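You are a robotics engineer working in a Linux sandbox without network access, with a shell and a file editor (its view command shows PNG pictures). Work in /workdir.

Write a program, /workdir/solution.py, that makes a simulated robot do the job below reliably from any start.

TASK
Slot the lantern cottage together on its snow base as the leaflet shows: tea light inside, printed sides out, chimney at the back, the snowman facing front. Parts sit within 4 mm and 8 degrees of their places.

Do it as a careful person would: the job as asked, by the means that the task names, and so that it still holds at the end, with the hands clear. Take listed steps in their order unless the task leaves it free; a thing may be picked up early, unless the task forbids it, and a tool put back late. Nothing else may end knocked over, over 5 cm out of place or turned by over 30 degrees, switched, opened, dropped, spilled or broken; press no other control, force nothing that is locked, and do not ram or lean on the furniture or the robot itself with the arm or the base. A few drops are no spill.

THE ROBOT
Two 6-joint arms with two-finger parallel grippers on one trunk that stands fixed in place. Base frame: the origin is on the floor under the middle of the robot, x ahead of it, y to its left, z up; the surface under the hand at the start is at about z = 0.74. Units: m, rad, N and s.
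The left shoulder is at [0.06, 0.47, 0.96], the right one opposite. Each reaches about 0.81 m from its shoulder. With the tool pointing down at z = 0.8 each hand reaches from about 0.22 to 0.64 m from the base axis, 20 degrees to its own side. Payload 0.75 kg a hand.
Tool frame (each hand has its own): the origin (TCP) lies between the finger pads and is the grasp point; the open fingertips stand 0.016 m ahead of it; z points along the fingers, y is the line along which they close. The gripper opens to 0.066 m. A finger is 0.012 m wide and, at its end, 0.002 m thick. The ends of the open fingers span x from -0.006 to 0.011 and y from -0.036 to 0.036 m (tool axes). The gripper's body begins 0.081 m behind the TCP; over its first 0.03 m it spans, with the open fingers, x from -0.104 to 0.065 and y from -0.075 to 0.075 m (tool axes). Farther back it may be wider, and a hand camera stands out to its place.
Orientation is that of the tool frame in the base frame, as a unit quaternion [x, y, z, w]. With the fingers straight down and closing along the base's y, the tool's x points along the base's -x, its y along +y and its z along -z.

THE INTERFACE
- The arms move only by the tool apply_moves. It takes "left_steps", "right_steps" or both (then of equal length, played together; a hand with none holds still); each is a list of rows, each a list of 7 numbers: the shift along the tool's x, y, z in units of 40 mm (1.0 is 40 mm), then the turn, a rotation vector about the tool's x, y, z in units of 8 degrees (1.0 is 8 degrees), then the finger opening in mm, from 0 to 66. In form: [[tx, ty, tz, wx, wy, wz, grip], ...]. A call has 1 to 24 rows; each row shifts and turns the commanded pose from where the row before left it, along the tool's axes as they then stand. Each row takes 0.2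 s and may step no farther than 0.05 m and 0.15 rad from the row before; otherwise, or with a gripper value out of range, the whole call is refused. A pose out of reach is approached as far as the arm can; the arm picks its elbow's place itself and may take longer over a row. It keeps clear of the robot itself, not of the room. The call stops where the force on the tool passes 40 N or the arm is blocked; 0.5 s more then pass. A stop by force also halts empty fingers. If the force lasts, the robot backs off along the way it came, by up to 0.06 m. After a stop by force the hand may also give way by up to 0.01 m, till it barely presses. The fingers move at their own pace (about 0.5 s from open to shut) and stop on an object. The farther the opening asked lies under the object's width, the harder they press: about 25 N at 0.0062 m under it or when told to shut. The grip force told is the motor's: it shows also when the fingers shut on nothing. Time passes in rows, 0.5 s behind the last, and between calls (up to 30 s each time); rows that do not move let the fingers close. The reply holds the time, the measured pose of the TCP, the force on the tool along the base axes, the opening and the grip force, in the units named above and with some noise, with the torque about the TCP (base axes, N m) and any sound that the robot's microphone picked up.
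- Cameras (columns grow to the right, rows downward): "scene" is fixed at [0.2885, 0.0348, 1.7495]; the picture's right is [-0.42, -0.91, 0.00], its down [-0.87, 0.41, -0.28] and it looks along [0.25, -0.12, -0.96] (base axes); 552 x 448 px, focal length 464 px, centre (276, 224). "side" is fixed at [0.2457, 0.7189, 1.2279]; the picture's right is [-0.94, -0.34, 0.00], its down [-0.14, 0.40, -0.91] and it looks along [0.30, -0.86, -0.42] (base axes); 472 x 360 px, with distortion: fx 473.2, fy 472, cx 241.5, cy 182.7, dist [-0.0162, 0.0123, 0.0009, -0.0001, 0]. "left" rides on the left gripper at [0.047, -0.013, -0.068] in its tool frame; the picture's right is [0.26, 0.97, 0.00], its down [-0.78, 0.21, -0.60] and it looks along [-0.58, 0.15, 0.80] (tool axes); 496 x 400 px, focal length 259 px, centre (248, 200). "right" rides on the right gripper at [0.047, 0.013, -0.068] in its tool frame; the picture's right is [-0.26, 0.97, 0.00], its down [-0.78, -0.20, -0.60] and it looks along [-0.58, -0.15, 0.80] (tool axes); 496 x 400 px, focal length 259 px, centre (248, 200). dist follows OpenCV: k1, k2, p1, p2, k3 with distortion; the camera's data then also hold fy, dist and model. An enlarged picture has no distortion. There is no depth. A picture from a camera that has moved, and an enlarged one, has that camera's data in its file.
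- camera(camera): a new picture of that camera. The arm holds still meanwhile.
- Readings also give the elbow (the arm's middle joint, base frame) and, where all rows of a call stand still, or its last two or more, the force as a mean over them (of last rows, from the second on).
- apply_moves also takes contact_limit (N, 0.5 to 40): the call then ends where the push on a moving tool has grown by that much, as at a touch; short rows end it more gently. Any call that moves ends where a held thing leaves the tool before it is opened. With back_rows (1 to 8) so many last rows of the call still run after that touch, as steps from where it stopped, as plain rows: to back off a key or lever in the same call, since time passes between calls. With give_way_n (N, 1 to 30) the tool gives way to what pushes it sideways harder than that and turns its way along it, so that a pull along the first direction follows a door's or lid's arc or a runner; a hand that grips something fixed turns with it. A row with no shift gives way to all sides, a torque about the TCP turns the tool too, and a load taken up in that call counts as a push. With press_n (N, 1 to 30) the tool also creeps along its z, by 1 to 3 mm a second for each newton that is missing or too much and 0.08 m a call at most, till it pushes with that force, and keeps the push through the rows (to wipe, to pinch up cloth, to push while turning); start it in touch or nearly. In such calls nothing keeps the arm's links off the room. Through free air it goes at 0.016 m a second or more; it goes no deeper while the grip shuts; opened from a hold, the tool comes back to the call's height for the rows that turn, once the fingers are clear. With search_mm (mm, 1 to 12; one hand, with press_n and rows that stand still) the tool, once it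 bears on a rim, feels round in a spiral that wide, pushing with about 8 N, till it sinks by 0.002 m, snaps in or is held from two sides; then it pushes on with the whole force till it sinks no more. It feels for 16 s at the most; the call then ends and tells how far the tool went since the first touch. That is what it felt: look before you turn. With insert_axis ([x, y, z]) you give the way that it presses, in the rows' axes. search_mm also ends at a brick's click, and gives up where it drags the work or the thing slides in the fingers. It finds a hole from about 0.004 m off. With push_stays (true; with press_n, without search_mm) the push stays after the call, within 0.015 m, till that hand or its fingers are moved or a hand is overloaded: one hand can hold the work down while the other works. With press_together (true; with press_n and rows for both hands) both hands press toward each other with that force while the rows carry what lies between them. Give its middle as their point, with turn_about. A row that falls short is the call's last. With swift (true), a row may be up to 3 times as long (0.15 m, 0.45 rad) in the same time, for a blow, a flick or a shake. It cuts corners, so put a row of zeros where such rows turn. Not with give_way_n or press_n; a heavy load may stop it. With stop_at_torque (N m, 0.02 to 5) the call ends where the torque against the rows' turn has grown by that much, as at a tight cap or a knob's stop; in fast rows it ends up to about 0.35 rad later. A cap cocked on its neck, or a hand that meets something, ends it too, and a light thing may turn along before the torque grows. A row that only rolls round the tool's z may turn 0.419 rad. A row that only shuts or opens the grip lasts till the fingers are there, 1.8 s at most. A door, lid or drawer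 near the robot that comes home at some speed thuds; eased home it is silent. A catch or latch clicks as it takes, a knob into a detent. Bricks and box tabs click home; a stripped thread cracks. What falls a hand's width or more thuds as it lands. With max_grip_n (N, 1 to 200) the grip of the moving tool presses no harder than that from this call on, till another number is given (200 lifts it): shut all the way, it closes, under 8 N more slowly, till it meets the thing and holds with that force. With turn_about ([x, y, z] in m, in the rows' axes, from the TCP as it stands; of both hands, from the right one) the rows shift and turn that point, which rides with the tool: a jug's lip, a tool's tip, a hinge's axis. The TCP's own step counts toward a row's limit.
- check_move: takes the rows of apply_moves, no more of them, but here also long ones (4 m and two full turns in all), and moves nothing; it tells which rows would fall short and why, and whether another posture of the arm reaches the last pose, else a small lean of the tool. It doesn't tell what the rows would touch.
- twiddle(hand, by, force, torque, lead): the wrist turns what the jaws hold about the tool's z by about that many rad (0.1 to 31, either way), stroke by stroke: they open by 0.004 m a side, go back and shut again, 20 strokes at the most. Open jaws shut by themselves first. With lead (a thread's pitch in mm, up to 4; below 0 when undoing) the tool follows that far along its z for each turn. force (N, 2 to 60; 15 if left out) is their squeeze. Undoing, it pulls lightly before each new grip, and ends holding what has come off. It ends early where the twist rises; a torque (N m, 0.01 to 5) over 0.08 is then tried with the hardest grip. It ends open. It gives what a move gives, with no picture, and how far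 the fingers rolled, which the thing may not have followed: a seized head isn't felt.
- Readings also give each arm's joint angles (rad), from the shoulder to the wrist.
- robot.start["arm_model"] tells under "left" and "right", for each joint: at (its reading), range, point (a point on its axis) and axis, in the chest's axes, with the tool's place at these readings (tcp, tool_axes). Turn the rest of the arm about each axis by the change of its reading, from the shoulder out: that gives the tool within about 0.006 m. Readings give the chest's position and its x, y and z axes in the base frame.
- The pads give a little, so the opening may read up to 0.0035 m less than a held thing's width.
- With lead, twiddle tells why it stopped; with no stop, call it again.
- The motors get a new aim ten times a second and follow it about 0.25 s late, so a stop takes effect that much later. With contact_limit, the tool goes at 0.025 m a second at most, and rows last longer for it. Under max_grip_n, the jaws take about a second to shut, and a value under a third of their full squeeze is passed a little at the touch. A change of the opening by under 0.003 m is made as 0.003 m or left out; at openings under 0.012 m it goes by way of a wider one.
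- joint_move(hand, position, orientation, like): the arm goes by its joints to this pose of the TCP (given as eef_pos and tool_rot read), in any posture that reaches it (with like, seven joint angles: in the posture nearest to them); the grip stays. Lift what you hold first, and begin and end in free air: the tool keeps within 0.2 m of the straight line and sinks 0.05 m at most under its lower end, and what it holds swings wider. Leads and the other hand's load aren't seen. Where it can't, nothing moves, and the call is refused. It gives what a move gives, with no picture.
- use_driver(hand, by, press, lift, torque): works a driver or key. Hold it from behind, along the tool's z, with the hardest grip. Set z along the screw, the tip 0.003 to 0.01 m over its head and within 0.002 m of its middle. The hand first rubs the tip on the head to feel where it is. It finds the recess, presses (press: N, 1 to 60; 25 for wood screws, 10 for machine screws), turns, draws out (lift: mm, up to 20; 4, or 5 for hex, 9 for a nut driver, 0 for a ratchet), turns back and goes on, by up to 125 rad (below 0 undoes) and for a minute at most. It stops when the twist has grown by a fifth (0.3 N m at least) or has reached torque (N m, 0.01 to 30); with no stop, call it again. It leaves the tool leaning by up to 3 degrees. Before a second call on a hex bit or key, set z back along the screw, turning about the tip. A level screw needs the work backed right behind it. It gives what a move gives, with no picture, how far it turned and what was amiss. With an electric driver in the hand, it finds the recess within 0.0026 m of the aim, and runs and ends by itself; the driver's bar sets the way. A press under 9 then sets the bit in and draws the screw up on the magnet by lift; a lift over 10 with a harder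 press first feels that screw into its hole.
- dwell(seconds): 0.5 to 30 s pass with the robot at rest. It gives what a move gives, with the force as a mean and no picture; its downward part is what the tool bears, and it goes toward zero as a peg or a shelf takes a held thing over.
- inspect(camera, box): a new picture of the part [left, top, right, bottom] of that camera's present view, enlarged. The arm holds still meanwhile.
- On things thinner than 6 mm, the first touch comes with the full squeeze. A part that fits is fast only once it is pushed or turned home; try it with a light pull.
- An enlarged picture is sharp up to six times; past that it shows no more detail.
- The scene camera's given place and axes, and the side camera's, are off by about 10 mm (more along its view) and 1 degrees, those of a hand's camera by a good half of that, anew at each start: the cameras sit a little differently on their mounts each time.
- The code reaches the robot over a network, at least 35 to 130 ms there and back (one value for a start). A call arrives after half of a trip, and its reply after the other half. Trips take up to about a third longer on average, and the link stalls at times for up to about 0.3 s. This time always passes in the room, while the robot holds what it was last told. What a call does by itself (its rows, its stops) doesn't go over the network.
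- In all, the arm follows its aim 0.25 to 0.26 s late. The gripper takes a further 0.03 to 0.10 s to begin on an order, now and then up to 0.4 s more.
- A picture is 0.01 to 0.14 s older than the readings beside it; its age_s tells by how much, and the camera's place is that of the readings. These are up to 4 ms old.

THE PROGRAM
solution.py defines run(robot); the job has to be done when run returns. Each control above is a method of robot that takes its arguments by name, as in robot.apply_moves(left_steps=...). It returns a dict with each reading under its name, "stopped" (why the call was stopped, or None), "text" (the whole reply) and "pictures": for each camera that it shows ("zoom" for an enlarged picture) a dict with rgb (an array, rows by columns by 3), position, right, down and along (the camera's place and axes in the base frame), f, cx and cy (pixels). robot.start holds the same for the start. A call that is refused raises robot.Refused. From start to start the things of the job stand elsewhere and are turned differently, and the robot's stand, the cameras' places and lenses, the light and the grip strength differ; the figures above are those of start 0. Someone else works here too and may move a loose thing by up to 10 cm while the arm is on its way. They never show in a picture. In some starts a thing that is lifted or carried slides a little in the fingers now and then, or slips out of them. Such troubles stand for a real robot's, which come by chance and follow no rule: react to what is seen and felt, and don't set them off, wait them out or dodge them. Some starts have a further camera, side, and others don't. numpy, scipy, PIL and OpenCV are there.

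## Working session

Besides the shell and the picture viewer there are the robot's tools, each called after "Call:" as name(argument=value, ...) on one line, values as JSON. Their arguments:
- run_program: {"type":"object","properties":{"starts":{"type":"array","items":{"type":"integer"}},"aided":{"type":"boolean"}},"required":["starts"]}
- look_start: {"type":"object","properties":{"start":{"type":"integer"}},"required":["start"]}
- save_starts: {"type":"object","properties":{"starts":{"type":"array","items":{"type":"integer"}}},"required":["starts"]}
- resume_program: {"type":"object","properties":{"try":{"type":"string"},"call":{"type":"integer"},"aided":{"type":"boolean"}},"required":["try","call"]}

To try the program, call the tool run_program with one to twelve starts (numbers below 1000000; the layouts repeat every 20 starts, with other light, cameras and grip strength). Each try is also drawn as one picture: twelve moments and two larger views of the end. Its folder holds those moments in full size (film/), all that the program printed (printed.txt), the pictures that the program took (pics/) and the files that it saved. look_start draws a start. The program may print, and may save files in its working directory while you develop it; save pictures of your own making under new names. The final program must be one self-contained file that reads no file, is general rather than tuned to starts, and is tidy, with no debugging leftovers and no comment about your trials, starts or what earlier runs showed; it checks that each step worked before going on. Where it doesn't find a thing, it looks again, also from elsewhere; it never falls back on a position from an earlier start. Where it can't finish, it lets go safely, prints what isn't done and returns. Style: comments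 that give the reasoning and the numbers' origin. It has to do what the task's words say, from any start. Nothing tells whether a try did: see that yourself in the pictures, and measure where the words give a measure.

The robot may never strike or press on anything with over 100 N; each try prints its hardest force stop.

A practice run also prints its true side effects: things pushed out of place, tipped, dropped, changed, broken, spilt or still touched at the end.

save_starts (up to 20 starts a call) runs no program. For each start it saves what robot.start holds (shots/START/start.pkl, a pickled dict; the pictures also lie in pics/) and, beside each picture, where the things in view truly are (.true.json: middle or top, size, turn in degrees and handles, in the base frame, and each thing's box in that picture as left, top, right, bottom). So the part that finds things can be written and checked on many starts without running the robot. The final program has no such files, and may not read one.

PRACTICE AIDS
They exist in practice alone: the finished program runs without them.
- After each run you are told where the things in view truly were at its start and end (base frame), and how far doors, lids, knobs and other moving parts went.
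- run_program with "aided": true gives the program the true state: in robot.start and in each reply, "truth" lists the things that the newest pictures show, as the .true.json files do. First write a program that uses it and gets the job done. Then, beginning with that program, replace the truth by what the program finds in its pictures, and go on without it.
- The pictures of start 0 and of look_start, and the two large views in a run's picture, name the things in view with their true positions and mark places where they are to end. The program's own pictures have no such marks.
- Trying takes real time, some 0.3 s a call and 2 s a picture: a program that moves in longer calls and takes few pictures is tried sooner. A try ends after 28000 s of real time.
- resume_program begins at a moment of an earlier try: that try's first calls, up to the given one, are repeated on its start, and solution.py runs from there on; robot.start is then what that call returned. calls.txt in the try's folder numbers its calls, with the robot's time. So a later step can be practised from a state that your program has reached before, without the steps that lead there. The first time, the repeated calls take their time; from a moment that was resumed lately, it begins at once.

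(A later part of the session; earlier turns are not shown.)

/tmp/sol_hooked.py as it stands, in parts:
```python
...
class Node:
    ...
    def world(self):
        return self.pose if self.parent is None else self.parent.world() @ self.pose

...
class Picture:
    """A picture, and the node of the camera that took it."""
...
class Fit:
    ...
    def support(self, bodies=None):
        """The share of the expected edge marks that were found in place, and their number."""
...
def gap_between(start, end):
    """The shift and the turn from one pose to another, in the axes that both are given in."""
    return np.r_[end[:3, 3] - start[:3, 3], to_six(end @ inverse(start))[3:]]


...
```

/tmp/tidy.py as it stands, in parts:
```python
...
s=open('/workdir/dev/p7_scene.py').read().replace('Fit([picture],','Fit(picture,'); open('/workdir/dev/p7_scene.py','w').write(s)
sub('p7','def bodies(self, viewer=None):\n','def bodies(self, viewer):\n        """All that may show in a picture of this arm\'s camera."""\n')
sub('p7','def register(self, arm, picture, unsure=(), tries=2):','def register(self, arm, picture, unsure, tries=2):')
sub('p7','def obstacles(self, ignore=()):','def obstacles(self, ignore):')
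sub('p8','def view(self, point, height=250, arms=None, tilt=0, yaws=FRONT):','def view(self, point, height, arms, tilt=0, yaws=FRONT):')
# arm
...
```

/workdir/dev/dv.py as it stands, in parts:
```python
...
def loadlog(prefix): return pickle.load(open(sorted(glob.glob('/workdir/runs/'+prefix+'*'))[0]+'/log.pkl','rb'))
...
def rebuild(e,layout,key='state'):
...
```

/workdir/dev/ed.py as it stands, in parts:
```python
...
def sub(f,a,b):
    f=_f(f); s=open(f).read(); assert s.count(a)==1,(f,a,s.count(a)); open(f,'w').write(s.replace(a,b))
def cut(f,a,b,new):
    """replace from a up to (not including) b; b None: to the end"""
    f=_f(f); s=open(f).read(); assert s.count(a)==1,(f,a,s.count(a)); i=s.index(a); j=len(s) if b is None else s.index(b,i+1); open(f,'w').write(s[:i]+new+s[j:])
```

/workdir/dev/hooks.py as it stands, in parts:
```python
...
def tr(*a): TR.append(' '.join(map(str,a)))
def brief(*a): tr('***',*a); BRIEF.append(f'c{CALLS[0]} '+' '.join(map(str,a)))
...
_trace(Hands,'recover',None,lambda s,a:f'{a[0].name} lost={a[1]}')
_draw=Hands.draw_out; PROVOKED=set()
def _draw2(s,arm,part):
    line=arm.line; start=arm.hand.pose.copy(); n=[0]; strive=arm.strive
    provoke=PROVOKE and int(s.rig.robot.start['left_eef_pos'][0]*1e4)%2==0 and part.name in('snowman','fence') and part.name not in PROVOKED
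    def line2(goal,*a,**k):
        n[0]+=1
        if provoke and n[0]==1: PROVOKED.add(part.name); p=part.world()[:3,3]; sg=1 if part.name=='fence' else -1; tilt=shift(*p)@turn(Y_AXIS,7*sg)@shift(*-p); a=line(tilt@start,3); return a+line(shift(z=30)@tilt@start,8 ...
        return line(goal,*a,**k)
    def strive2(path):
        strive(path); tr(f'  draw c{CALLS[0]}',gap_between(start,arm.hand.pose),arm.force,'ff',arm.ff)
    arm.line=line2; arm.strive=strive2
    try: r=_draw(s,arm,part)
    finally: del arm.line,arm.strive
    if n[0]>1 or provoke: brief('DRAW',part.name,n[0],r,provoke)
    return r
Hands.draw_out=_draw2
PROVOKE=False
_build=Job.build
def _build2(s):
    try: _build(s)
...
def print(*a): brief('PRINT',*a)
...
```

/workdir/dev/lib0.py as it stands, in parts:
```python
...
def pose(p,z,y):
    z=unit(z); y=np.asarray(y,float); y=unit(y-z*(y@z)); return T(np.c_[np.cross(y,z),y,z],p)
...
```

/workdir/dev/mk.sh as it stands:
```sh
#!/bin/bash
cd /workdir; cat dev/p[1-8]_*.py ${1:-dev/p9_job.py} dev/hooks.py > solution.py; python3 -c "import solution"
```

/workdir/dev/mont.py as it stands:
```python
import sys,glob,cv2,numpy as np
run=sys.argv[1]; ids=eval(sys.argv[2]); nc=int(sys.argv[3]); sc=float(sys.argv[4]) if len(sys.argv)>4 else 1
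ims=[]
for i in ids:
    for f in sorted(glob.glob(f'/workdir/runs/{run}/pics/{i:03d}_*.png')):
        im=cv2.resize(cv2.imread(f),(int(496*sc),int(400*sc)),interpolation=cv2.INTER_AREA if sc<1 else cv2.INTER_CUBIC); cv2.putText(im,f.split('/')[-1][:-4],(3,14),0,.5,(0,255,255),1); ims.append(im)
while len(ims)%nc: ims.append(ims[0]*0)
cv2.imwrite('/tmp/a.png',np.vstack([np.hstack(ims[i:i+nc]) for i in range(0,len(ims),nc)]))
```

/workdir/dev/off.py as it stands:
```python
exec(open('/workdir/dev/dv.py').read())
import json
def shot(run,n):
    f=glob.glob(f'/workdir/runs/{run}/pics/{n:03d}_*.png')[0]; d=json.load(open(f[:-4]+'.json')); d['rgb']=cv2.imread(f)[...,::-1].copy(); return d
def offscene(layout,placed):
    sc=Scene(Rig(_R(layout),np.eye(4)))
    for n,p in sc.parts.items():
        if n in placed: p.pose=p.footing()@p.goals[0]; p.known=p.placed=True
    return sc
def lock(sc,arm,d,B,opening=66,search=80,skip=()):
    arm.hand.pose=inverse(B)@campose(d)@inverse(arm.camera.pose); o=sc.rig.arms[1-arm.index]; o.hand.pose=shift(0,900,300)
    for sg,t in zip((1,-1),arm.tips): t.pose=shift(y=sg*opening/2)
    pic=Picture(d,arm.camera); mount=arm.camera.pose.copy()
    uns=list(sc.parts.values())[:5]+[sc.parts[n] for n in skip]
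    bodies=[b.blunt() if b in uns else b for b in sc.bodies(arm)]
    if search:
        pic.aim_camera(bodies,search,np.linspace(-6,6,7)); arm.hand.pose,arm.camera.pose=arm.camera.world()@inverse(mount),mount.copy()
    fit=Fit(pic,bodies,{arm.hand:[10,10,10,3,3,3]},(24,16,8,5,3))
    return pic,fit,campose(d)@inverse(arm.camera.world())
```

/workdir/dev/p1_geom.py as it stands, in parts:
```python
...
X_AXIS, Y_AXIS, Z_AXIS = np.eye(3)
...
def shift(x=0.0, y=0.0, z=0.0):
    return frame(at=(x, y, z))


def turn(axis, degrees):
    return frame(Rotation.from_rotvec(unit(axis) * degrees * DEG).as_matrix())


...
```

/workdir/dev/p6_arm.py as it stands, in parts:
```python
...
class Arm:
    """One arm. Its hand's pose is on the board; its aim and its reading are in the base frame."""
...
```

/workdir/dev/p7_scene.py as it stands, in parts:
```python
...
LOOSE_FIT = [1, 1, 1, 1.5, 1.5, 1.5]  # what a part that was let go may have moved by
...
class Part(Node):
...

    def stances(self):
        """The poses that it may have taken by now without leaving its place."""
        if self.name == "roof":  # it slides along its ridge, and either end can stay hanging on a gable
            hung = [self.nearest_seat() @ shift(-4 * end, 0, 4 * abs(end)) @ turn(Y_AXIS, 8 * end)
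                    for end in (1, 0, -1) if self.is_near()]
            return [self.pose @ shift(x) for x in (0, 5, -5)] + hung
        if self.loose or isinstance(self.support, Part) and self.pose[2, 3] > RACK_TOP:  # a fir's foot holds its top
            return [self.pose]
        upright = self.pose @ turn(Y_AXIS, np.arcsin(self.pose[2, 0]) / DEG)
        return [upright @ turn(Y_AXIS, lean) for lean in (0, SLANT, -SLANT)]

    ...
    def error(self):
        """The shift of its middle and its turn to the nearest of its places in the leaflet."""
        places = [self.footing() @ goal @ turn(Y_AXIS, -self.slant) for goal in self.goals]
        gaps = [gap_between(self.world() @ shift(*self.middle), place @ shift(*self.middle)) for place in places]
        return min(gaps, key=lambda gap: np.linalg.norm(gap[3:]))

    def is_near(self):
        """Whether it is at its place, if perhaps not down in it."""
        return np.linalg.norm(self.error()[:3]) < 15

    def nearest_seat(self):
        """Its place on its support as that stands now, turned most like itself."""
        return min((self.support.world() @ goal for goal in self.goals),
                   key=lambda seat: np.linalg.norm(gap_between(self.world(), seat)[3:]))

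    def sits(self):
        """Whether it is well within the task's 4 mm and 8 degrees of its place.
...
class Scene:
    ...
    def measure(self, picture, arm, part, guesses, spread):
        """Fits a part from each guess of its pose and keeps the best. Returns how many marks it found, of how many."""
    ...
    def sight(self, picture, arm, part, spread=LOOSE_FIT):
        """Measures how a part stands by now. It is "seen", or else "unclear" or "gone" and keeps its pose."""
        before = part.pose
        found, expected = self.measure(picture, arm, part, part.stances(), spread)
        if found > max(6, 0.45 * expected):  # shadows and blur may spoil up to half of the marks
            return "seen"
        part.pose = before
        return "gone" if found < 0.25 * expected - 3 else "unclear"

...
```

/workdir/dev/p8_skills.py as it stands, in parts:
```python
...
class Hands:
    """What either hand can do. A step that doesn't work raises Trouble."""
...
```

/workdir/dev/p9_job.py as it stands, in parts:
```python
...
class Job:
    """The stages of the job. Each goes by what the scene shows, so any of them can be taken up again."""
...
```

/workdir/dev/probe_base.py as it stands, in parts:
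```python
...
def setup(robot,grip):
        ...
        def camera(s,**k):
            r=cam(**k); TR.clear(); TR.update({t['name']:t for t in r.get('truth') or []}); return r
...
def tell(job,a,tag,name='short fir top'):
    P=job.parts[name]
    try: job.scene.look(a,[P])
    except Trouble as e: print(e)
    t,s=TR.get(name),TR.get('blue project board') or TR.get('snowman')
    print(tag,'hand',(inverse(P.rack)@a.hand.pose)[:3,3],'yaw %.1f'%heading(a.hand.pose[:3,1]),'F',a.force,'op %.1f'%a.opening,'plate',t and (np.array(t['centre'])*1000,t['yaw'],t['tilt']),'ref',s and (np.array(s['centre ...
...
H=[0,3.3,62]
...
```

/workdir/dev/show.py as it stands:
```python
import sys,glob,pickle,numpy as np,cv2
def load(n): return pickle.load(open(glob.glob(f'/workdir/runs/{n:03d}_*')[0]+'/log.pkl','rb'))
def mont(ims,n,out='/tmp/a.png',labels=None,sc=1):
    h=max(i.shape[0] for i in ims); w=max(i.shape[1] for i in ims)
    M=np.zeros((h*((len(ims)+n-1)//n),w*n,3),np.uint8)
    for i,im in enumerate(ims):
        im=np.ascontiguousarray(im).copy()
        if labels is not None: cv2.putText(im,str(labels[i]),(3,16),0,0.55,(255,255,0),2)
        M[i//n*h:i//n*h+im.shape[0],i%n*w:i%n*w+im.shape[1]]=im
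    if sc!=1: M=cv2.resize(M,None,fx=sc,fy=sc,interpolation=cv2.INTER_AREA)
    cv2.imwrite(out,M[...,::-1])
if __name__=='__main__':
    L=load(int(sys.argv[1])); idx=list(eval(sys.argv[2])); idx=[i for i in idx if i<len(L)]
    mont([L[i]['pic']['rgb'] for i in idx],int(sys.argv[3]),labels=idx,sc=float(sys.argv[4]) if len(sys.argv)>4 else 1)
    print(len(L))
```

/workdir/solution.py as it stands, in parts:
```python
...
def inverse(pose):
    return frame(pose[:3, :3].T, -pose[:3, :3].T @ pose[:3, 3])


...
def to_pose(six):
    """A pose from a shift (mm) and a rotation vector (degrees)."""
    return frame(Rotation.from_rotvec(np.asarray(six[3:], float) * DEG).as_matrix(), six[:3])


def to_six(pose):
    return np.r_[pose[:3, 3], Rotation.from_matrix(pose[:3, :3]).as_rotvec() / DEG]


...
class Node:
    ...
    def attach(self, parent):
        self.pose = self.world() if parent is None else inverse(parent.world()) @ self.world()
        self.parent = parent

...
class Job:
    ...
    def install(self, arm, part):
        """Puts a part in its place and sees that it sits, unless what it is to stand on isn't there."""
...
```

```bash
cd /workdir; cat > /tmp/h.py <<'EOF'
exec(open('/workdir/dev/off.py').read())
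run='064_start2005'
sc=offscene(5,['tea light','door gable','back gable','right wall','left wall','roof']); arm=sc.rig.left
B=pickle.load(open('/tmp/B.pkl','rb')); R=sc.parts['roof']; ims=[]
def each(sc,arm,pic,R):
    for g in R.stances():
        R.pose=g; f,x=sc.measure(pic,arm,R,[g],LOOSE_FIT); print('    ',f,x,'%.2f'%(f/max(x,1)*np.sqrt(f)),R.error())
for n in (260,270,271,273,283,284,286,287):
    d=shot(run,n); R.pose=R.goals[0]
    if d['f']<300:
        pic,fit,B2=lock(sc,arm,d,B,skip=['roof'],opening=66 if n>280 else 15)
    else:
        pic=Picture(d,arm.camera)
    print(n,fit.support(),arm.hand.pose[:3,3]); R.pose=R.goals[0]
    each(sc,arm,pic,R)
for run,i in (('03[89]_start1016',56),('03[89]_start1026',66)):
    L=loadlog(run); sc,arm,pic=rebuild(L[i],0,'after'); R=sc.parts['roof']; R.pose=R.nearest_seat(); print(run,i); each(sc,arm,pic,R)
EOF
export OMP_NUM_THREADS=1; time python3 /tmp/h.py
```

```text
260 (0.8361774744027304, 245) [ 37.58   6.59 174.21]
     54 85 4.67 [-2.33 -1.33 -0.72  1.65 -2.26  0.93]
     52 84 4.46 [-4.06 -1.46  0.05  1.5   0.89  1.18]
     44 92 3.17 [ 4.22 -1.55 -0.18  1.56 -0.85  1.07]
     59 87 5.21 [ 0.69 -1.37 -3.62  1.18 -7.24  0.48]
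     54 85 4.67 [-2.33 -1.33 -0.72  1.65 -2.26  0.93]
     46 90 3.47 [ 0.08 -1.27 -3.55  1.29  7.64  2.15]
270 (0.833976833976834, 216) [ 66.2    5.   170.69]
     40 90 2.81 [-1.51 -1.35 -0.27  1.36 -1.59  0.34]
     29 83 1.88 [-3.22 -1.23  0.16  1.33  1.71  0.07]
     41 87 3.02 [ 5.65 -1.42 -0.12  1.4   0.75  0.84]
     53 83 4.65 [ 2.27 -1.15 -2.56  1.53 -9.07 -0.12]
     40 90 2.81 [-1.51 -1.35 -0.27  1.36 -1.59  0.34]
     45 104 2.90 [-0.42 -1.2  -3.86  1.24  7.12  1.59]
271 (0.8352490421455939, 218) [ 66.3    4.86 170.36]
     26 81 1.64 [ 0.64 -1.23 -0.05  1.15  0.58  0.06]
     29 84 1.86 [-3.28 -1.14  0.18  1.22  1.57  0.19]
     40 86 2.94 [ 5.62 -1.32 -0.17  1.27  0.81  0.82]
     51 85 4.28 [ 2.15 -1.06 -2.71  1.38 -9.09 -0.09]
     26 81 1.64 [ 0.64 -1.23 -0.05  1.15  0.58  0.06]
     44 105 2.78 [-0.45 -1.05 -3.82  1.22  7.14  1.58]
273 (0.8225806451612904, 204) [ 64.99   7.42 161.11]
     42 96 2.84 [-0.43 -1.44 -0.5   1.59 -0.16  1.19]
     34 96 2.07 [-5.38 -1.4  -0.1   1.56 -0.47  1.08]
     39 86 2.83 [ 5.45 -1.53  0.07  1.64 -0.42  1.05]
     47 91 3.54 [ 3.09 -1.37 -2.81  1.61 -7.73  0.6 ]
     42 96 2.84 [-0.43 -1.44 -0.5   1.59 -0.16  1.19]
     34 113 1.75 [ 0.48 -1.51 -3.38  1.33  8.19  1.35]
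283 (0.8854489164086687, 286) [ 25.36   5.78 277.93]
     37 62 3.63 [ 0.95 -0.72  0.2   0.77  0.59  1.1 ]
     36 71 3.04 [-4.92 -0.74 -0.06  0.7   0.06  1.12]
     41 63 4.17 [ 3.2  -0.71 -0.34  0.83 -1.74  0.99]
     44 64 4.56 [ 0.27 -0.68 -3.26  0.71 -9.15  0.83]
     37 62 3.63 [ 0.95 -0.72  0.2   0.77  0.59  1.1 ]
     34 67 2.96 [-0.05 -0.65 -3.75  0.65  7.75  1.26]
284 (0.8854489164086687, 286) [ 25.36   5.78 277.93]
     65 150 3.49 [ 1.54 -0.78  0.6   1.33 -0.76  1.72]
     64 166 3.08 [-4.83 -0.75 -0.34  0.91  0.25  1.78]
     75 148 4.39 [ 2.83 -0.8  -0.56  1.15 -3.47  1.79]
     94 160 5.70 [ 1.4  -0.99 -4.26  0.26 -9.85  1.  ]
     65 150 3.49 [ 1.54 -0.78  0.6   1.33 -0.76  1.72]
     64 151 3.39 [ 0.01 -0.64 -3.49  1.21  7.68  2.33]
286 (0.8130434782608695, 187) [ 69.43  98.59 224.27]
     17 68 1.03 [-0.5  -0.12  0.07  0.06 -0.82 -0.89]
     11 66 0.55 [-4.4   0.03 -0.05 -0.02  0.45 -0.65]
     13 65 0.72 [ 2.69 -0.    0.16 -0.06 -2.48 -0.48]
     25 65 1.92 [ 0.46 -0.53 -3.61  0.35 -7.68 -0.86]
     17 68 1.03 [-0.5  -0.12  0.07  0.06 -0.82 -0.89]
     13 67 0.70 [-0.88 -0.12 -3.58 -0.02  6.7  -0.42]
287 (0.8130434782608695, 187) [ 69.43  98.59 224.27]
     41 172 1.53 [-1.09  0.05  0.03  0.21 -1.51 -2.02]
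     37 174 1.29 [-2.97 -0.15 -0.04  0.61  1.23 -3.39]
     38 194 1.21 [ 3.74  0.23 -0.02 -0.17 -1.76 -1.67]
     116 188 6.65 [ 1.3  -2.49 -7.14 -1.74 -9.79 -0.5 ]
     41 172 1.53 [-1.09  0.05  0.03  0.21 -1.51 -2.02]
     20 181 0.49 [-1.03  0.15 -3.49 -0.73  6.4  -0.94]
03[89]_start1016 56
     41 60 4.38 [-0.45  0.18 -0.42 -0.09 -0.27 -0.04]
     35 66 3.14 [-4.87  0.14 -0.33 -0.04  0.26 -0.02]
     29 71 2.20 [ 5.64  0.18 -0.33 -0.21  0.69 -0.12]
     47 56 5.75 [ 1.54  0.05 -4.53  0.03 -5.89  0.14]
     41 60 4.38 [-0.45  0.18 -0.42 -0.09 -0.27 -0.04]
     31 67 2.58 [ 0.15 -0.07 -3.65  0.15  7.91 -0.14]
03[89]_start1026 66
     35 59 3.51 [ 0.07  0.06 -0.62 -0.34 -0.05 -0.28]
     35 60 3.45 [-1.17  0.22 -0.06 -0.03  2.93 -1.67]
     27 60 2.34 [ 1.74  0.34 -0.12 -0.32 -2.71  1.12]
     16 38 1.68 [ 0.75 -0.7  -3.42  0.64 -7.02  0.16]
     35 59 3.51 [ 0.07  0.06 -0.62 -0.34 -0.05 -0.28]
     44 69 4.23 [-1.21 -1.36 -3.26  1.11  5.45 -2.49]
real	0m32.364s
user	0m20.746s
sys	0m11.734s
```

```bash
cd /workdir; cat dev/ed.py; cat > /tmp/e.py <<'EOF'
exec(open('/workdir/dev/ed.py').read())
sub('p7','''    def stances(self):
        """The poses that it may have taken by now without leaving its place."""
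        if self.name == "roof":  # it slides along its ridge, and either end can stay hanging on a gable
            hung = [self.nearest_seat() @ shift(-4 * end, 0, 4 * abs(end)) @ turn(Y_AXIS, 8 * end)
                    for end in (1, 0, -1) if self.is_near()]
''','''    def stances(self, from_side=False):
        """The poses that it may have taken by now without leaving its place."""
        if self.name == "roof":
            # It slides along its ridge. Either end can also stay hanging on a gable, which only a side view tells.
            hung = [self.nearest_seat() @ shift(-4 * end, 0, 4 * abs(end)) @ turn(Y_AXIS, 8 * end)
                    for end in (1, 0, -1) if from_side and self.is_near()]
''')
sub('p7','''        before = part.pose
        found, expected = self.measure(picture, arm, part, part.stances(), spread)
''','''        before, from_side = part.pose, abs(picture.camera.world()[1, 2]) > 0.55
        found, expected = self.measure(picture, arm, part, part.stances(from_side), spread)
''')
EOF
python3 /tmp/e.py; python3 - <<'EOF'
import json
for n in ('286_left','287_zoom','283_left','260_left'):
    print(n,json.load(open(f'/workdir/runs/064_start2005/pics/{n}.json'))['along'])
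EOF
cat > /tmp/t6.py <<'EOF'
exec(open('/workdir/dev/dv.py').read())
for d in sorted(glob.glob('/workdir/runs/03[89]_*')):
    L=pickle.load(open(d+'/log.pkl','rb')); out=[]
    for i,e in enumerate(L):
        m=e.get('measure')
        if e['pic']['f']>590 and e['pic']['f']<640:
            a=e['state']['arms'][e['side']]; c=a['hand']@a['mount']
            if abs(c[1,2])>.3 and a['hand'][2,3]>120: out.append('%d:%.2f'%(i,c[1,2]))
    print(d[-9:],' '.join(out),flush=True); del L
EOF
python3 /tmp/t6.py
```

```text
import glob
def _f(f): return glob.glob('/workdir/dev/'+f+'*')[0] if not f.endswith('.py') else '/workdir/dev/'+f
def sub(f,a,b):
    f=_f(f); s=open(f).read(); assert s.count(a)==1,(f,a,s.count(a)); open(f,'w').write(s.replace(a,b))
def cut(f,a,b,new):
    """replace from a up to (not including) b; b None: to the end"""
    f=_f(f); s=open(f).read(); assert s.count(a)==1,(f,a,s.count(a)); i=s.index(a); j=len(s) if b is None else s.index(b,i+1); open(f,'w').write(s[:i]+new+s[j:])
286_left [-0.0282, -0.8421, -0.5386]
287_zoom [-0.028, -0.8422, -0.5385]
283_left [0.5983, 0.1571, -0.7857]
260_left [0.5642, 0.1581, -0.8104]
start1002 49:-0.87 63:-0.87 111:0.87 118:0.86
start1004 48:-0.87 62:-0.87 110:0.87 117:0.85
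start1007 50:-0.87 64:-0.87 112:0.86 119:0.86
start1009 43:-0.87 58:-0.87 106:0.87 113:0.86
start1010 45:-0.87 58:-0.86 72:-0.87 120:0.87 127:0.86
start1011 45:-0.87 59:-0.87 61:-0.92 76:-0.87 78:-0.87 79:-0.87 86:-0.86 100:-0.87 150:0.87 157:0.85
start1013 51:-0.87 65:-0.87 116:0.87 123:0.86
start1016 47:-0.87 65:-0.87 75:-0.86 77:-0.92 81:-0.86 95:-0.86 145:0.87 152:0.85
start1017 50:-0.86 64:-0.86 112:0.87 119:0.77
start1018 49:-0.86 63:-0.86 65:-0.92 70:-0.86 71:-0.86 80:-0.86 128:0.87 135:0.84
start1019 43:-0.87 57:-0.87 105:0.87 112:0.86
start1022 12:0.86 13:0.86 54:-0.86 68:-0.86 70:-0.92 75:-0.86 76:-0.86 85:-0.86 133:0.87 140:0.86
start1020 48:-0.87 62:-0.87 113:0.87 120:0.76
start1021 43:-0.87 57:-0.87 106:0.87 113:0.86
start1023 48:-0.87 62:-0.87
start1024 51:-0.87 65:-0.87 131:0.87 138:0.86
start1025 43:-0.87 57:-0.87 106:0.87 113:0.86
start1026 51:-0.86 65:-0.87 116:0.87 123:0.86
start1028 47:-0.87 61:-0.87 110:0.87 117:0.86
start1030 45:-0.86 59:-0.86 108:0.87 115:0.86
start1031 43:-0.86 45:-0.92 57:-0.86 74:-0.87 125:0.87 132:0.86
start1036 45:-0.87 59:-0.87 62:-0.92 112:0.87 119:0.86
start1038 53:-0.87 67:-0.86 116:0.87 123:0.84
start1042 12:0.86 13:0.86 54:-0.88 68:-0.87 117:0.87 124:0.86
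```

```bash
cd /workdir; cat > /tmp/t6.py <<'EOF'
exec(open('/workdir/dev/dv.py').read())
for d in sorted(glob.glob('/workdir/runs/03[89]_*')):
    L=pickle.load(open(d+'/log.pkl','rb')); out=[]
    for i,e in enumerate(L):
        st=e['after']['parts']['roof']
        if st[1] is not None or st[0][2,3]<50: continue
        if e['pic']['f']>590 and e['pic']['f']<640:
            a=e['state']['arms'][e['side']]; c=a['hand']@a['mount']
            if abs(c[1,2])>.55:
                sc,arm,pic=rebuild(e,0,'after'); R=sc.parts['roof']; R.pose=R.nearest_seat(); v=sc.sight(pic,arm,R); e1=R.error()
                out.append(f'{i}:{v} {e1[0]:.1f},{e1[2]:.1f},{e1[4]:.1f}'+('' if R.sits() else '!!!'))
    print(d[-9:],' | '.join(out),flush=True); del L
EOF
export OMP_NUM_THREADS=1; time python3 /tmp/t6.py
```

```text
start1002 63:seen 1.7,-0.8,0.1 | 111:seen 1.0,-1.9,0.3 | 118:seen 1.3,-1.8,0.4
start1004 62:seen -0.2,-0.6,0.1 | 110:seen -0.8,-1.8,-0.1 | 117:seen -0.6,-1.1,-0.2
start1007 64:seen 0.6,-0.9,0.2 | 112:seen -0.1,-1.9,0.1 | 119:seen 0.4,-1.4,-0.0
start1009 58:seen 0.1,-0.8,0.1 | 106:seen 0.1,-1.6,0.1 | 113:seen 0.4,-1.7,0.1
start1010 72:seen 0.3,-0.9,0.1 | 120:seen 0.3,-1.1,-0.0 | 127:seen 0.6,-1.4,0.2
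start1011 59:seen 2.3,-0.1,-0.8 | 61:seen 1.6,-2.0,0.1 | 76:seen 3.8,-0.7,-0.4!!! | 78:seen 1.7,-3.9,8.6!!! | 79:seen 1.7,-3.9,8.6!!! | 100:seen 2.0,-1.1,0.3 | 150:seen 1.2,-1.5,0.4 | 157:seen 1.6,-1.7,0.5
start1013 65:seen -0.0,-1.0,0.0 | 116:seen -0.3,-1.3,-0.1 | 123:seen -0.2,-1.3,-0.2
start1016 65:seen 4.6,-0.6,-0.4!!! | 95:seen 0.1,-1.0,-0.0 | 145:seen 0.4,-1.6,0.2 | 152:seen 0.6,-1.5,0.2
start1017 64:seen 0.6,-1.2,0.3 | 112:seen 0.7,-1.5,0.3 | 119:seen 0.8,-1.3,-0.1
start1018 63:seen 1.4,-0.7,0.1 | 65:seen 1.3,-1.2,-0.1 | 70:seen 0.8,0.1,0.8 | 71:seen 0.8,0.1,0.8 | 80:seen 1.4,-0.9,0.1 | 128:seen 0.8,-1.8,0.4 | 135:seen 1.3,-1.5,-0.0
start1019 57:seen 1.8,-1.2,0.4 | 105:seen 1.7,-1.5,0.3 | 112:seen 1.4,-1.4,0.3
start1022 68:seen 1.3,-0.2,0.1 | 70:seen 1.3,-1.1,0.1 | 75:seen 0.6,-0.1,0.4 | 76:seen 0.6,-0.1,0.4 | 85:seen 1.7,-0.5,0.1 | 133:seen 1.1,-1.9,0.4 | 140:seen 1.4,-2.3,0.4
start1020 62:seen 1.3,-0.7,0.3 | 113:seen 1.1,-2.0,0.1 | 120:seen 1.3,-1.2,-0.4
start1021 57:seen 1.6,-0.9,0.2 | 106:seen 1.0,-1.6,0.3 | 113:seen 1.2,-1.8,0.3
start1023 62:seen 0.7,-1.0,0.2
start1024 65:seen 0.0,-0.9,0.1 | 131:seen -0.3,-1.6,-0.1 | 138:seen 0.1,-1.5,-0.1
start1025 57:seen 0.6,-0.9,-0.1 | 106:seen 0.5,-1.4,0.1 | 113:seen -0.3,-0.7,0.1
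start1026 65:seen 0.2,-1.0,0.0 | 116:seen 0.2,-1.4,0.0 | 123:seen 0.5,-1.3,0.1
start1028 61:seen -0.7,-0.8,-0.0 | 110:seen -1.0,-1.2,-0.3 | 117:seen -0.9,-1.3,-0.4
start1030 59:seen -0.3,-1.0,-0.2 | 108:seen -0.3,-1.4,-0.2 | 115:seen -0.3,-1.4,-0.2
start1031 74:seen 1.1,-0.6,0.1 | 125:seen 0.5,-1.7,0.2 | 132:seen 0.7,-1.4,0.2
start1036 59:seen 0.7,-1.0,0.3 | 62:seen 0.7,-1.5,0.3 | 112:seen 0.8,-1.4,0.2 | 119:seen 1.1,-1.1,0.2
start1038 67:seen 2.0,-0.6,0.1 | 116:seen 1.4,-1.6,0.3 | 123:seen 2.2,-1.4,-0.2
start1042 68:seen 0.8,-0.7,-0.3 | 117:seen 0.4,-1.1,0.0 | 124:seen 0.4,-1.2,0.0
real	2m19.988s
user	1m34.655s
sys	0m44.267s
```

```bash
cd /workdir; cat > /tmp/e.py <<'EOF'
exec(open('/workdir/dev/ed.py').read())
cut('hooks.py','_draw=Hands.draw_out; PROVOKED=set()','_build=Job.build','''_draw=Hands.draw_out
def _draw2(s,arm,part,start):
    strive=arm.strive
    def strive2(path):
        strive(path); tr(f'  draw c{CALLS[0]}',gap_between(start,arm.hand.pose),arm.force,'ff',arm.ff)
    arm.strive=strive2
    try: r=_draw(s,arm,part,start)
    finally: del arm.strive
    if not r: brief('DRAW',part.name,r)
    return r
Hands.draw_out=_draw2
_sg=Arm.set_grip
def _sg2(s,opening,**k):
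    before=s.hand.pose; _sg(s,opening,**k)
    if opening==0:
        y=gap_between(before,s.hand.pose)[5]; tr('  twist %.2f'%y)
        if abs(y)>.6 and s.opening<6: brief('TWIST %.2f'%y)
Arm.set_grip=_sg2
''')
EOF
python3 /tmp/e.py; sed -n 1,200p dev/mock.py | head -80
```

```text
import sys,os,json,glob,pickle
src=open('/workdir/solution.py').read(); exec(compile(src,'solution.py','exec'))
BASES={0:(570,-40),1:(420,-40),2:(470,-90),3:(520,-40),7:(520,-140),10:(470,-140),13:(520,-40),18:(520,-40),14:(470,-90),16:(470,-90),15:(520,-90),17:(570,-40),19:(420,-90)}
def CUR(): return [l for l in ['- - - -']+TR if l[:4] in('gras','seat','slid','set_','- - ')][-1].split(' ',3)[3][:14]
class Refused(Exception): pass
class Mock:
    Refused=Refused
    def __init__(s,i):
        s.start=pickle.load(open(f'/workdir/shots/{i}/start.pkl','rb')); s.start.pop('truth',None); b=BASES.get(i,(470,-40)); s.t=0
        s.rig=Rig(s,shift(*b,750)); s.sc=Scene(s.rig); P=s.sc.parts; T={}; s.worst={}
        for f in glob.glob(f'/workdir/shots/{i}/pics/*.true.json'):
            for t in json.load(open(f))['things']: T[t['name']]=t
        for n,m in(('battery tea light','tea light'),('snowy roof','roof'),('chimney','chimney')):
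            t=T[n]; p=P[m]; p.known=True; c=np.array(t['centre'])*1000-[*b,750]; rot=turn(Z_AXIS,t['yaw']+90)
            if m=='roof': rot=turn(Y_AXIS,-t['tilt'])@rot
            if m=='chimney': rot=turn(Z_AXIS,{11:90,18:-14}.get(i,t['yaw']))@turn(Y_AXIS,{11:-90,18:-108}.get(i,t['tilt']))
            p.pose=shift(*c)@rot@shift(*-p.middle)
        s.aq={a:a.joints.copy() for a in s.rig.arms}; s.holding=None
    def reply(s):
        r=dict(t=s.t,stopped=None,text='')
        for a in s.rig.arms:
            T=a.link.forward(a.joints)[0]; q=np.zeros(7); q[a.link.used]=a.joints*DEG
            r.update({a.side+'_eef_pos':T[:3,3]/1000,a.side+'_tool_rot':Rotation.from_matrix(T[:3,:3]).as_quat(),a.side+'_joint angles':q,a.side+'_opening':a.opening/1000,a.side+'_contact_force':[0,0,0],a.side+'_finger_force':0})
        return r
    def apply_moves(s,left_steps=None,right_steps=None,**k):
        n=len(left_steps or right_steps); assert 1<=n<=24; s.t+=.2*n+.6; P=s.sc.parts
        old={a:a.link.forward(a.joints)[0] for a in s.rig.arms}; sliding=all(12<a.opening<17 and a.grip==0 for a in s.rig.arms)
        for a,rows in zip(s.rig.arms,(left_steps,right_steps)):
            held=[p for p in P.values() if p.parent is a.hand]; tree=s.sc.obstacles(held) if rows else None
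            for row in rows or []:
                six=np.multiply(row[:6],[40,40,40,8,8,8]); assert np.linalg.norm(six[:3])<=50 and np.linalg.norm(six[3:])<=8.59,six
                a.aim=a.aim@to_pose(six); q=a.link.solve(a.aim,s.aq[a]); assert q is not None,'unreachable'
                assert ((q>a.link.limits[:,0])&(q<a.link.limits[:,1])).all(),q
                s.aq[a]=q; a.joints=np.clip(a.joints,q-a.sag-FRICTION,q-a.sag+FRICTION); a.hand.pose=s.rig.reckoner.hand_at(a,a.joints); a.grip=row[6]
                if not sliding:
                    w=min(room(tree,a.hand.pose,a.wrist.shape.points()),headroom(a.hand.pose,a.wrist.shape.points()))
                    if w<12: s.worst[CUR()]=min(s.worst.get(CUR(),99),int(w))
            if not rows or sliding and a.grip==0: continue
            if a.grip>0:
                for p in held:
                    p.attach(None)
                    e=p.error()
                    if np.abs(e[:2]).max()<4 and abs(e[2])<8: p.pose=shift(z=e[2])@p.pose if p.name!='roof' else shift(p.pose[0,3]-25)@p.goals[0]
                    elif p.name=='chimney' and -.7<p.pose[2,2]<-.1: p.pose=shift(*p.pose[:2,3])@p.grounded(turn(Z_AXIS,heading(p.pose[:3,2]))@turn(Y_AXIS,90))
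                    elif p.rests and p.pose[2,3]<10 and on_board(p.pose[:3,3]): p.pose=p.grounded(p.pose)
                a.opening=a.grip
            elif not held:
                d={p:np.linalg.norm(apply(inverse(a.hand.pose)@p.pose,p.shape.points())-[0,0,8],axis=1).min() for p in P.values()}; p=min(d,key=d.get)
                if apply(a.hand.pose,[0,0,16])[2]<10 and p.name not in('tea light','chimney') or d[p]>14: a.opening=15
                else: p.attach(a.hand); a.opening={'tea light':35,'chimney':11.9}.get(p.name,2.5); a.opening+=6*(p.name=='chimney')
            for sg,t in zip((1,-1),a.tips): t.pose=shift(y=sg*a.opening/2)
        if sliding:
            d=np.mean([apply(a.link.forward(a.joints)[0],[0,0,11])-apply(old[a],[0,0,11]) for a in s.rig.arms],0); s.rig.reckoner.board=shift(*d[:2])@s.rig.reckoner.board
            for a in s.rig.arms: a.hand.pose=s.rig.reckoner.hand_at(a,a.joints)
        l,r=s.rig.arms; g=np.linalg.norm(l.hand.pose[:2,3]-r.hand.pose[:2,3])
        if g<230: s.worst['hands%d'%CALLS[0]]=round(g)
        return s.reply()
    def shot(s,side,box=None):
        a=s.rig.arms[side=='right']; d=dict(s.start['pictures'][side])
        if box: z=496/(box[2]-box[0]); d.update(f=d['f']*z,cx=(d['cx']-box[0])*z,cy=(d['cy']-box[1])*z)
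        ids,o,p,c=Picture(d,a.camera).draw([b for b in s.sc.bodies(a) if b is not s.sc.core]); d['rgb']=c[ids].clip(0,255).astype('u1'); return d
    def camera(s,camera): return dict(text='',pictures={camera:s.shot(camera)})
    def inspect(s,camera,box): return dict(text='',pictures={'zoom':s.shot(camera,box)})
i=int(sys.argv[1]); os.makedirs(f'/workdir/runs/mock{i}_',exist_ok=True); os.chdir(f'/workdir/runs/mock{i}_'); m=Mock(i); run(m)
builtins.print('layout',i,'sim',int(m.t),'close',m.worst,'maxerr',np.max([np.abs(p.error()) for p in m.sc.parts.values()],0),[l.split('[')[1][:16] for l in TR if l.startswith('slide')])
```

```bash
cd /workdir; sed -n '340,352p' runs/064_start2007/calls.txt | cut -c1-160; cat > dev/probe.py <<'EOF'
def run(robot):
    job,a=setup(robot,0); P=job.parts['short fir top']; H=job.hands
    real=H.grasp
    def first(arm,part,grip):
        H.grasp=real
        grip=min(part.grips,key=lambda g:np.linalg.norm(gap_between(part.world()@g,arm.hand.pose)))
        part.attach(arm.hand)
        part.pose = part.gripped = to_pose(to_six(part.pose @ grip) * [1, 0, 1, 0, 1, 0]) @ inverse(grip)
    tell(job,a,'begin')
    H.grasp=first
    for name in ('draw_out','lower','free','check_hold'):
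        def wrap_(name=name,f=getattr(H,name)):
            def g(*x,**k):
                try: r=f(*x,**k)
                except Trouble as e: print(name,'TROUBLE',e); raise
                if name!='check_hold': print(name,r,'hand',(inverse(P.rack)@a.hand.pose)[:3,3],'F',a.force,'op %.1f'%a.opening)
                return r
            setattr(H,name,g)
        wrap_()
    sg=a.set_grip
    def sg2(o,**k):
        b=a.hand.pose; sg(o,**k)
        if o==0: print('twist %.2f'%gap_between(b,a.hand.pose)[5],a.force)
    a.set_grip=sg2
    job.install(a,P); tell(job,a,'end'); print(P.placed)
EOF
cat dev/p[1-9]_*.py dev/probe_base.py dev/probe.py > solution.py; python3 -c "import solution"
```

```text
340 594.5 s apply_moves
341 594.5 s camera
342 599.6 s apply_moves
343 602.5 s apply_moves
344 602.6 s camera
345 605.8 s apply_moves
346 606.9 s apply_moves
347 608.9 s apply_moves
348 610.8 s apply_moves
349 612.1 s apply_moves
350 613.1 s apply_moves
351 615.6 s apply_moves
352 616.6 s apply_moves
```

Call:
resume_program(try="064_start2007", call=346, aided=true)

```text
start 2007: the program ran to its end; ended at 691 s after 60 calls; force stops 2, the hardest at 47 N; side effects: none; picture: runs/069_start2007/film.png
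truly, at the start (base frame, m): back gable middle [0.6, 0.145, 0.807], turned -90.0 degrees; door gable middle [0.6, 0.04, 0.807], turned -90.0 degrees; side wall middle [0.52, 0.145, 0.788], turned -90.0 degrees; side wall middle [0.52, 0.05, 0.788], turned -90.0 degrees; tall fir foot middle [0.6, -0.325, 0.786], turned -90.0 degrees; tall fir top middle [0.6, -0.42, 0.801], turned -90.0 degrees; short fir foot middle [0.52, -0.325, 0.78], turned -90.0 degrees; short fir top middle [0.52, -0.42, 0.791], turned -90.0 degrees; picket fence middle [0.43, -0.33, 0.774], turned -90.0 degrees; snowman middle [0.43, -0.42, 0.783], turned -90.0 degrees; battery tea light middle [0.415, 0.025, 0.767], turned 90.0 degrees; snowy roof middle [0.353, 0.12, 0.775], turned 2.0 degrees; chimney middle [0.395, -0.21, 0.768], turned -90.0 degrees; snow base middle [0.52, -0.14, 0.759], turned -90.0 degrees; blue project board middle [0.5, -0.14, 0.751], turned -90.0 degrees
truly, at the end (base frame, m): back gable middle [0.495, -0.203, 0.809], turned 89.0 degrees; door gable middle [0.428, -0.202, 0.809], turned -91.0 degrees; side wall middle [0.46, -0.162, 0.79], turned 179.0 degrees; side wall middle [0.459, -0.24, 0.791], turned -1.0 degrees; tall fir foot middle [0.461, -0.115, 0.788], turned -91.0 degrees; tall fir top middle [0.461, -0.115, 0.812], turned -1.0 degrees; short fir foot middle [0.448, -0.29, 0.782], turned -91.0 degrees; short fir top middle [0.448, -0.291, 0.802], turned 180.0 degrees; picket fence middle [0.341, -0.391, 0.774], turned -91.0 degrees; snowman middle [0.296, -0.475, 0.751], turned -108.0 degrees; snowy roof middle [0.468, -0.203, 0.849], turned -91.0 degrees; chimney middle [0.492, -0.203, 0.885], turned 179.0 degrees; snow base middle [0.434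, -0.202, 0.759], turned -91.0 degrees; blue project board middle [0.414, -0.202, 0.751], turned -91.0 degrees; folded red t-shirt middle [0.495, 0.555, 0.771], turned -89.0 degrees; folded red t-shirt middle [0.505, 0.559, 0.75], turned -91.0 degrees
begin hand [ 3.1  3.3 62. ] yaw 1.1 F [1.2 0.5 6.1] op 2.3 plate (array([ 434., -475.,  791.]), -87.0, 0) ref (array([ 413., -195.,  751.]), -90.0)
draw_out False hand [-5.3  2.7 82. ] F [  1.4  -0.2 -16.3] op 2.7
lower True hand [-3.3 -2.6 62.6] F [2.4 1.3 2.1] op 2.3
short fir top: the short fir top sticks in its slot
the move was stopped: stopped in row 1 (right hand): the force on the tool passed its limit at 47 N (the readings are from after the stop); the commanded pose is now the measured one
free None hand [  2.4  -3.8 122.4] F [-0.7 -0.3 -5.1] op 16.4
free None hand [  3.   -3.8 123.3] F [ 2.2  0.9 -4.2] op 16.4
twist -0.63 [-0.6 -1.6  9.5]
draw_out True hand [ 1.7 -2.6 91. ] F [ 0.3 -0.1 -5.1] op 2.3
lower True hand [ 25.3 191.8 102.2] F [-7.1 -3.8  0.3] op 2.3
lower False hand [ 28.5 193.5  93.2] F [-5.7 -3.7 10.3] op 2.3
lower True hand [ 28.2 194.2  76.3] F [-12.2  -5.6  11.2] op 2.3
twist -0.17 [-0.5 -0.3  5.9]
end hand [ 14.7 189.5 122.3] yaw 90.3 F [-0.4  0.3 -5. ] op 15.2 plate (array([ 448., -291.,  802.]), 180.0, 0) ref (array([ 414., -202.,  751.]), -91.0)
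True
```

View /workdir/runs/069_start2007/film.png

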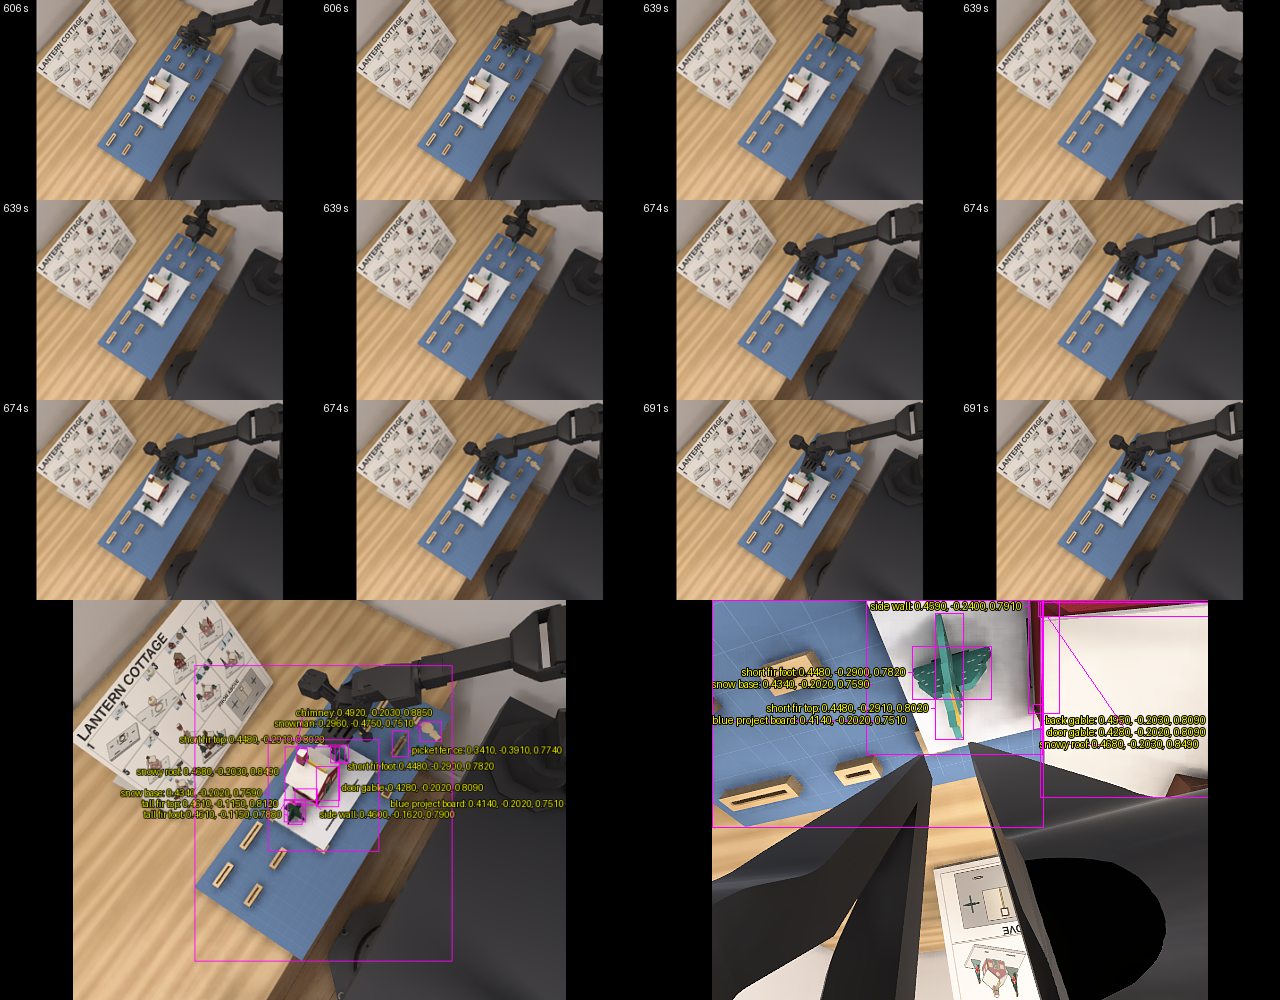

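```bash
cd /workdir; ls runs/069_start2007/pics | grep png | tr '\n' ' '; sed -n '345,375p' runs/069_start2007/calls.txt | cut -c1-160
```

```text
391_right.png 405_right.png 410_right.png 412_right.png 413_right.png 415_right.png 416_zoom.png 422_right.png 423_zoom.png 429_right.png 430_right.png 431_zoom.png 443_right.png 445_right.png 451_right.png 452_right.png 345 605.8 s apply_moves
346 606.9 s apply_moves
347 607.5 s camera
348 612.0 s apply_moves
349 613.8 s apply_moves
350 615.0 s apply_moves
351 615.7 s apply_moves
352 616.5 s apply_moves
353 617.7 s apply_moves
354 618.7 s apply_moves
355 620.7 s apply_moves
356 621.9 s apply_moves
357 622.9 s apply_moves
358 623.9 s apply_moves
359 628.5 s apply_moves
360 631.9 s apply_moves
361 632.0 s camera
362 636.1 s apply_moves
363 637.3 s apply_moves
364 639.3 s apply_moves
365 639.4 s camera
366 644.7 s apply_moves
367 644.8 s camera
368 645.7 s camera
369 648.6 s apply_moves
370 648.7 s camera
371 649.1 s inspect
372 650.9 s apply_moves
373 652.3 s apply_moves
374 653.7 s apply_moves
375 655.0 s apply_moves
```

```bash
cd /workdir; python3 dev/mont.py 069_start2007 "[391,405,410,412]" 2 1; grep -l . runs/069_start2007/pics/*.true.json 2>/dev/null | head -3; ls runs/069_start2007/film | head -20
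```

```text
00_606s.png
01_606s.png
02_639s.png
03_639s.png
04_639s.png
05_639s.png
06_674s.png
07_674s.png
08_674s.png
09_674s.png
10_691s.png
11_691s.png
```

View /tmp/a.png

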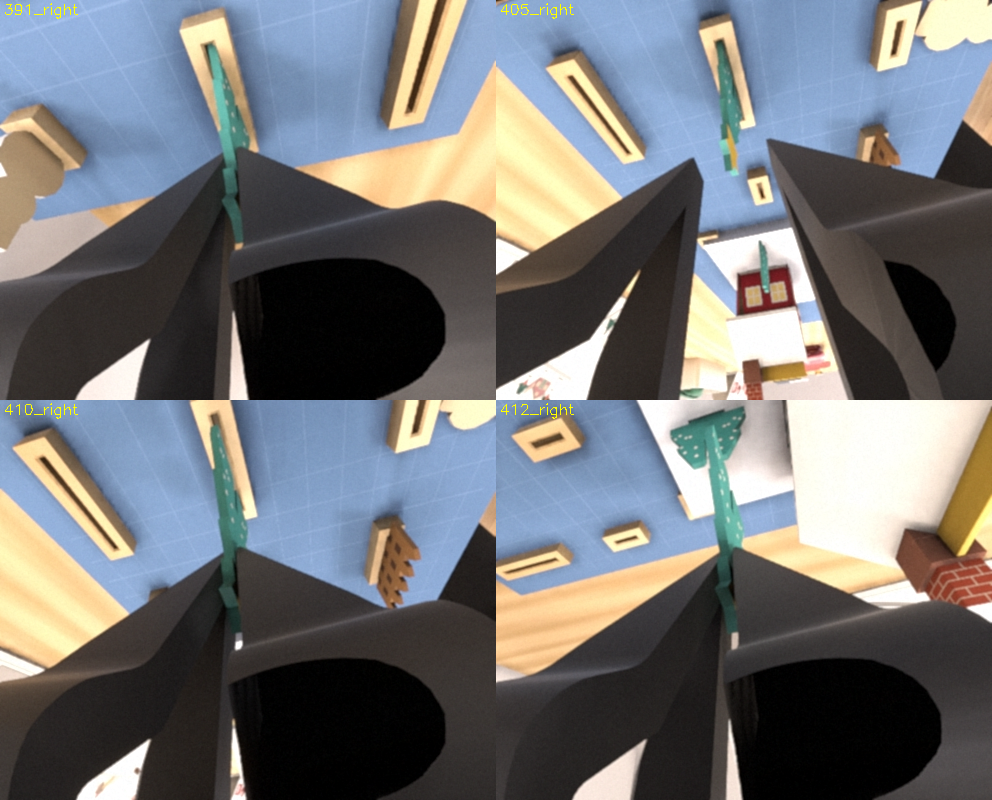

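```bash
cd /workdir; cat > dev/probe.py <<'EOF'
def snow(robot,a,tag):
    r=robot.camera(camera='scene'); T={t['name']:t for t in r['truth']}
    print(tag,'F',a.force,'op %.1f'%a.opening,*[(n[:5],np.array(T[n]['centre'])*1000,T[n]['yaw'],T[n].get('tilt')) for n in('snowman','short fir top','blue project board') if n in T])
def run(robot):
    job,a=setup(robot,0); P=job.parts['short fir top']; H=job.hands
    snow(robot,a,'begin'); before=a.hand.pose
    for k in range(3):
        grip(a,25); snow(robot,a,'open'); print(gap_between(before,a.hand.pose)); before=a.hand.pose
        grip(a,0); snow(robot,a,'shut'); print(gap_between(before,a.hand.pose))
EOF
cat dev/p[1-9]_*.py dev/probe_base.py dev/probe.py > solution.py; python3 -c "import solution"
```

```text
(no output)
```

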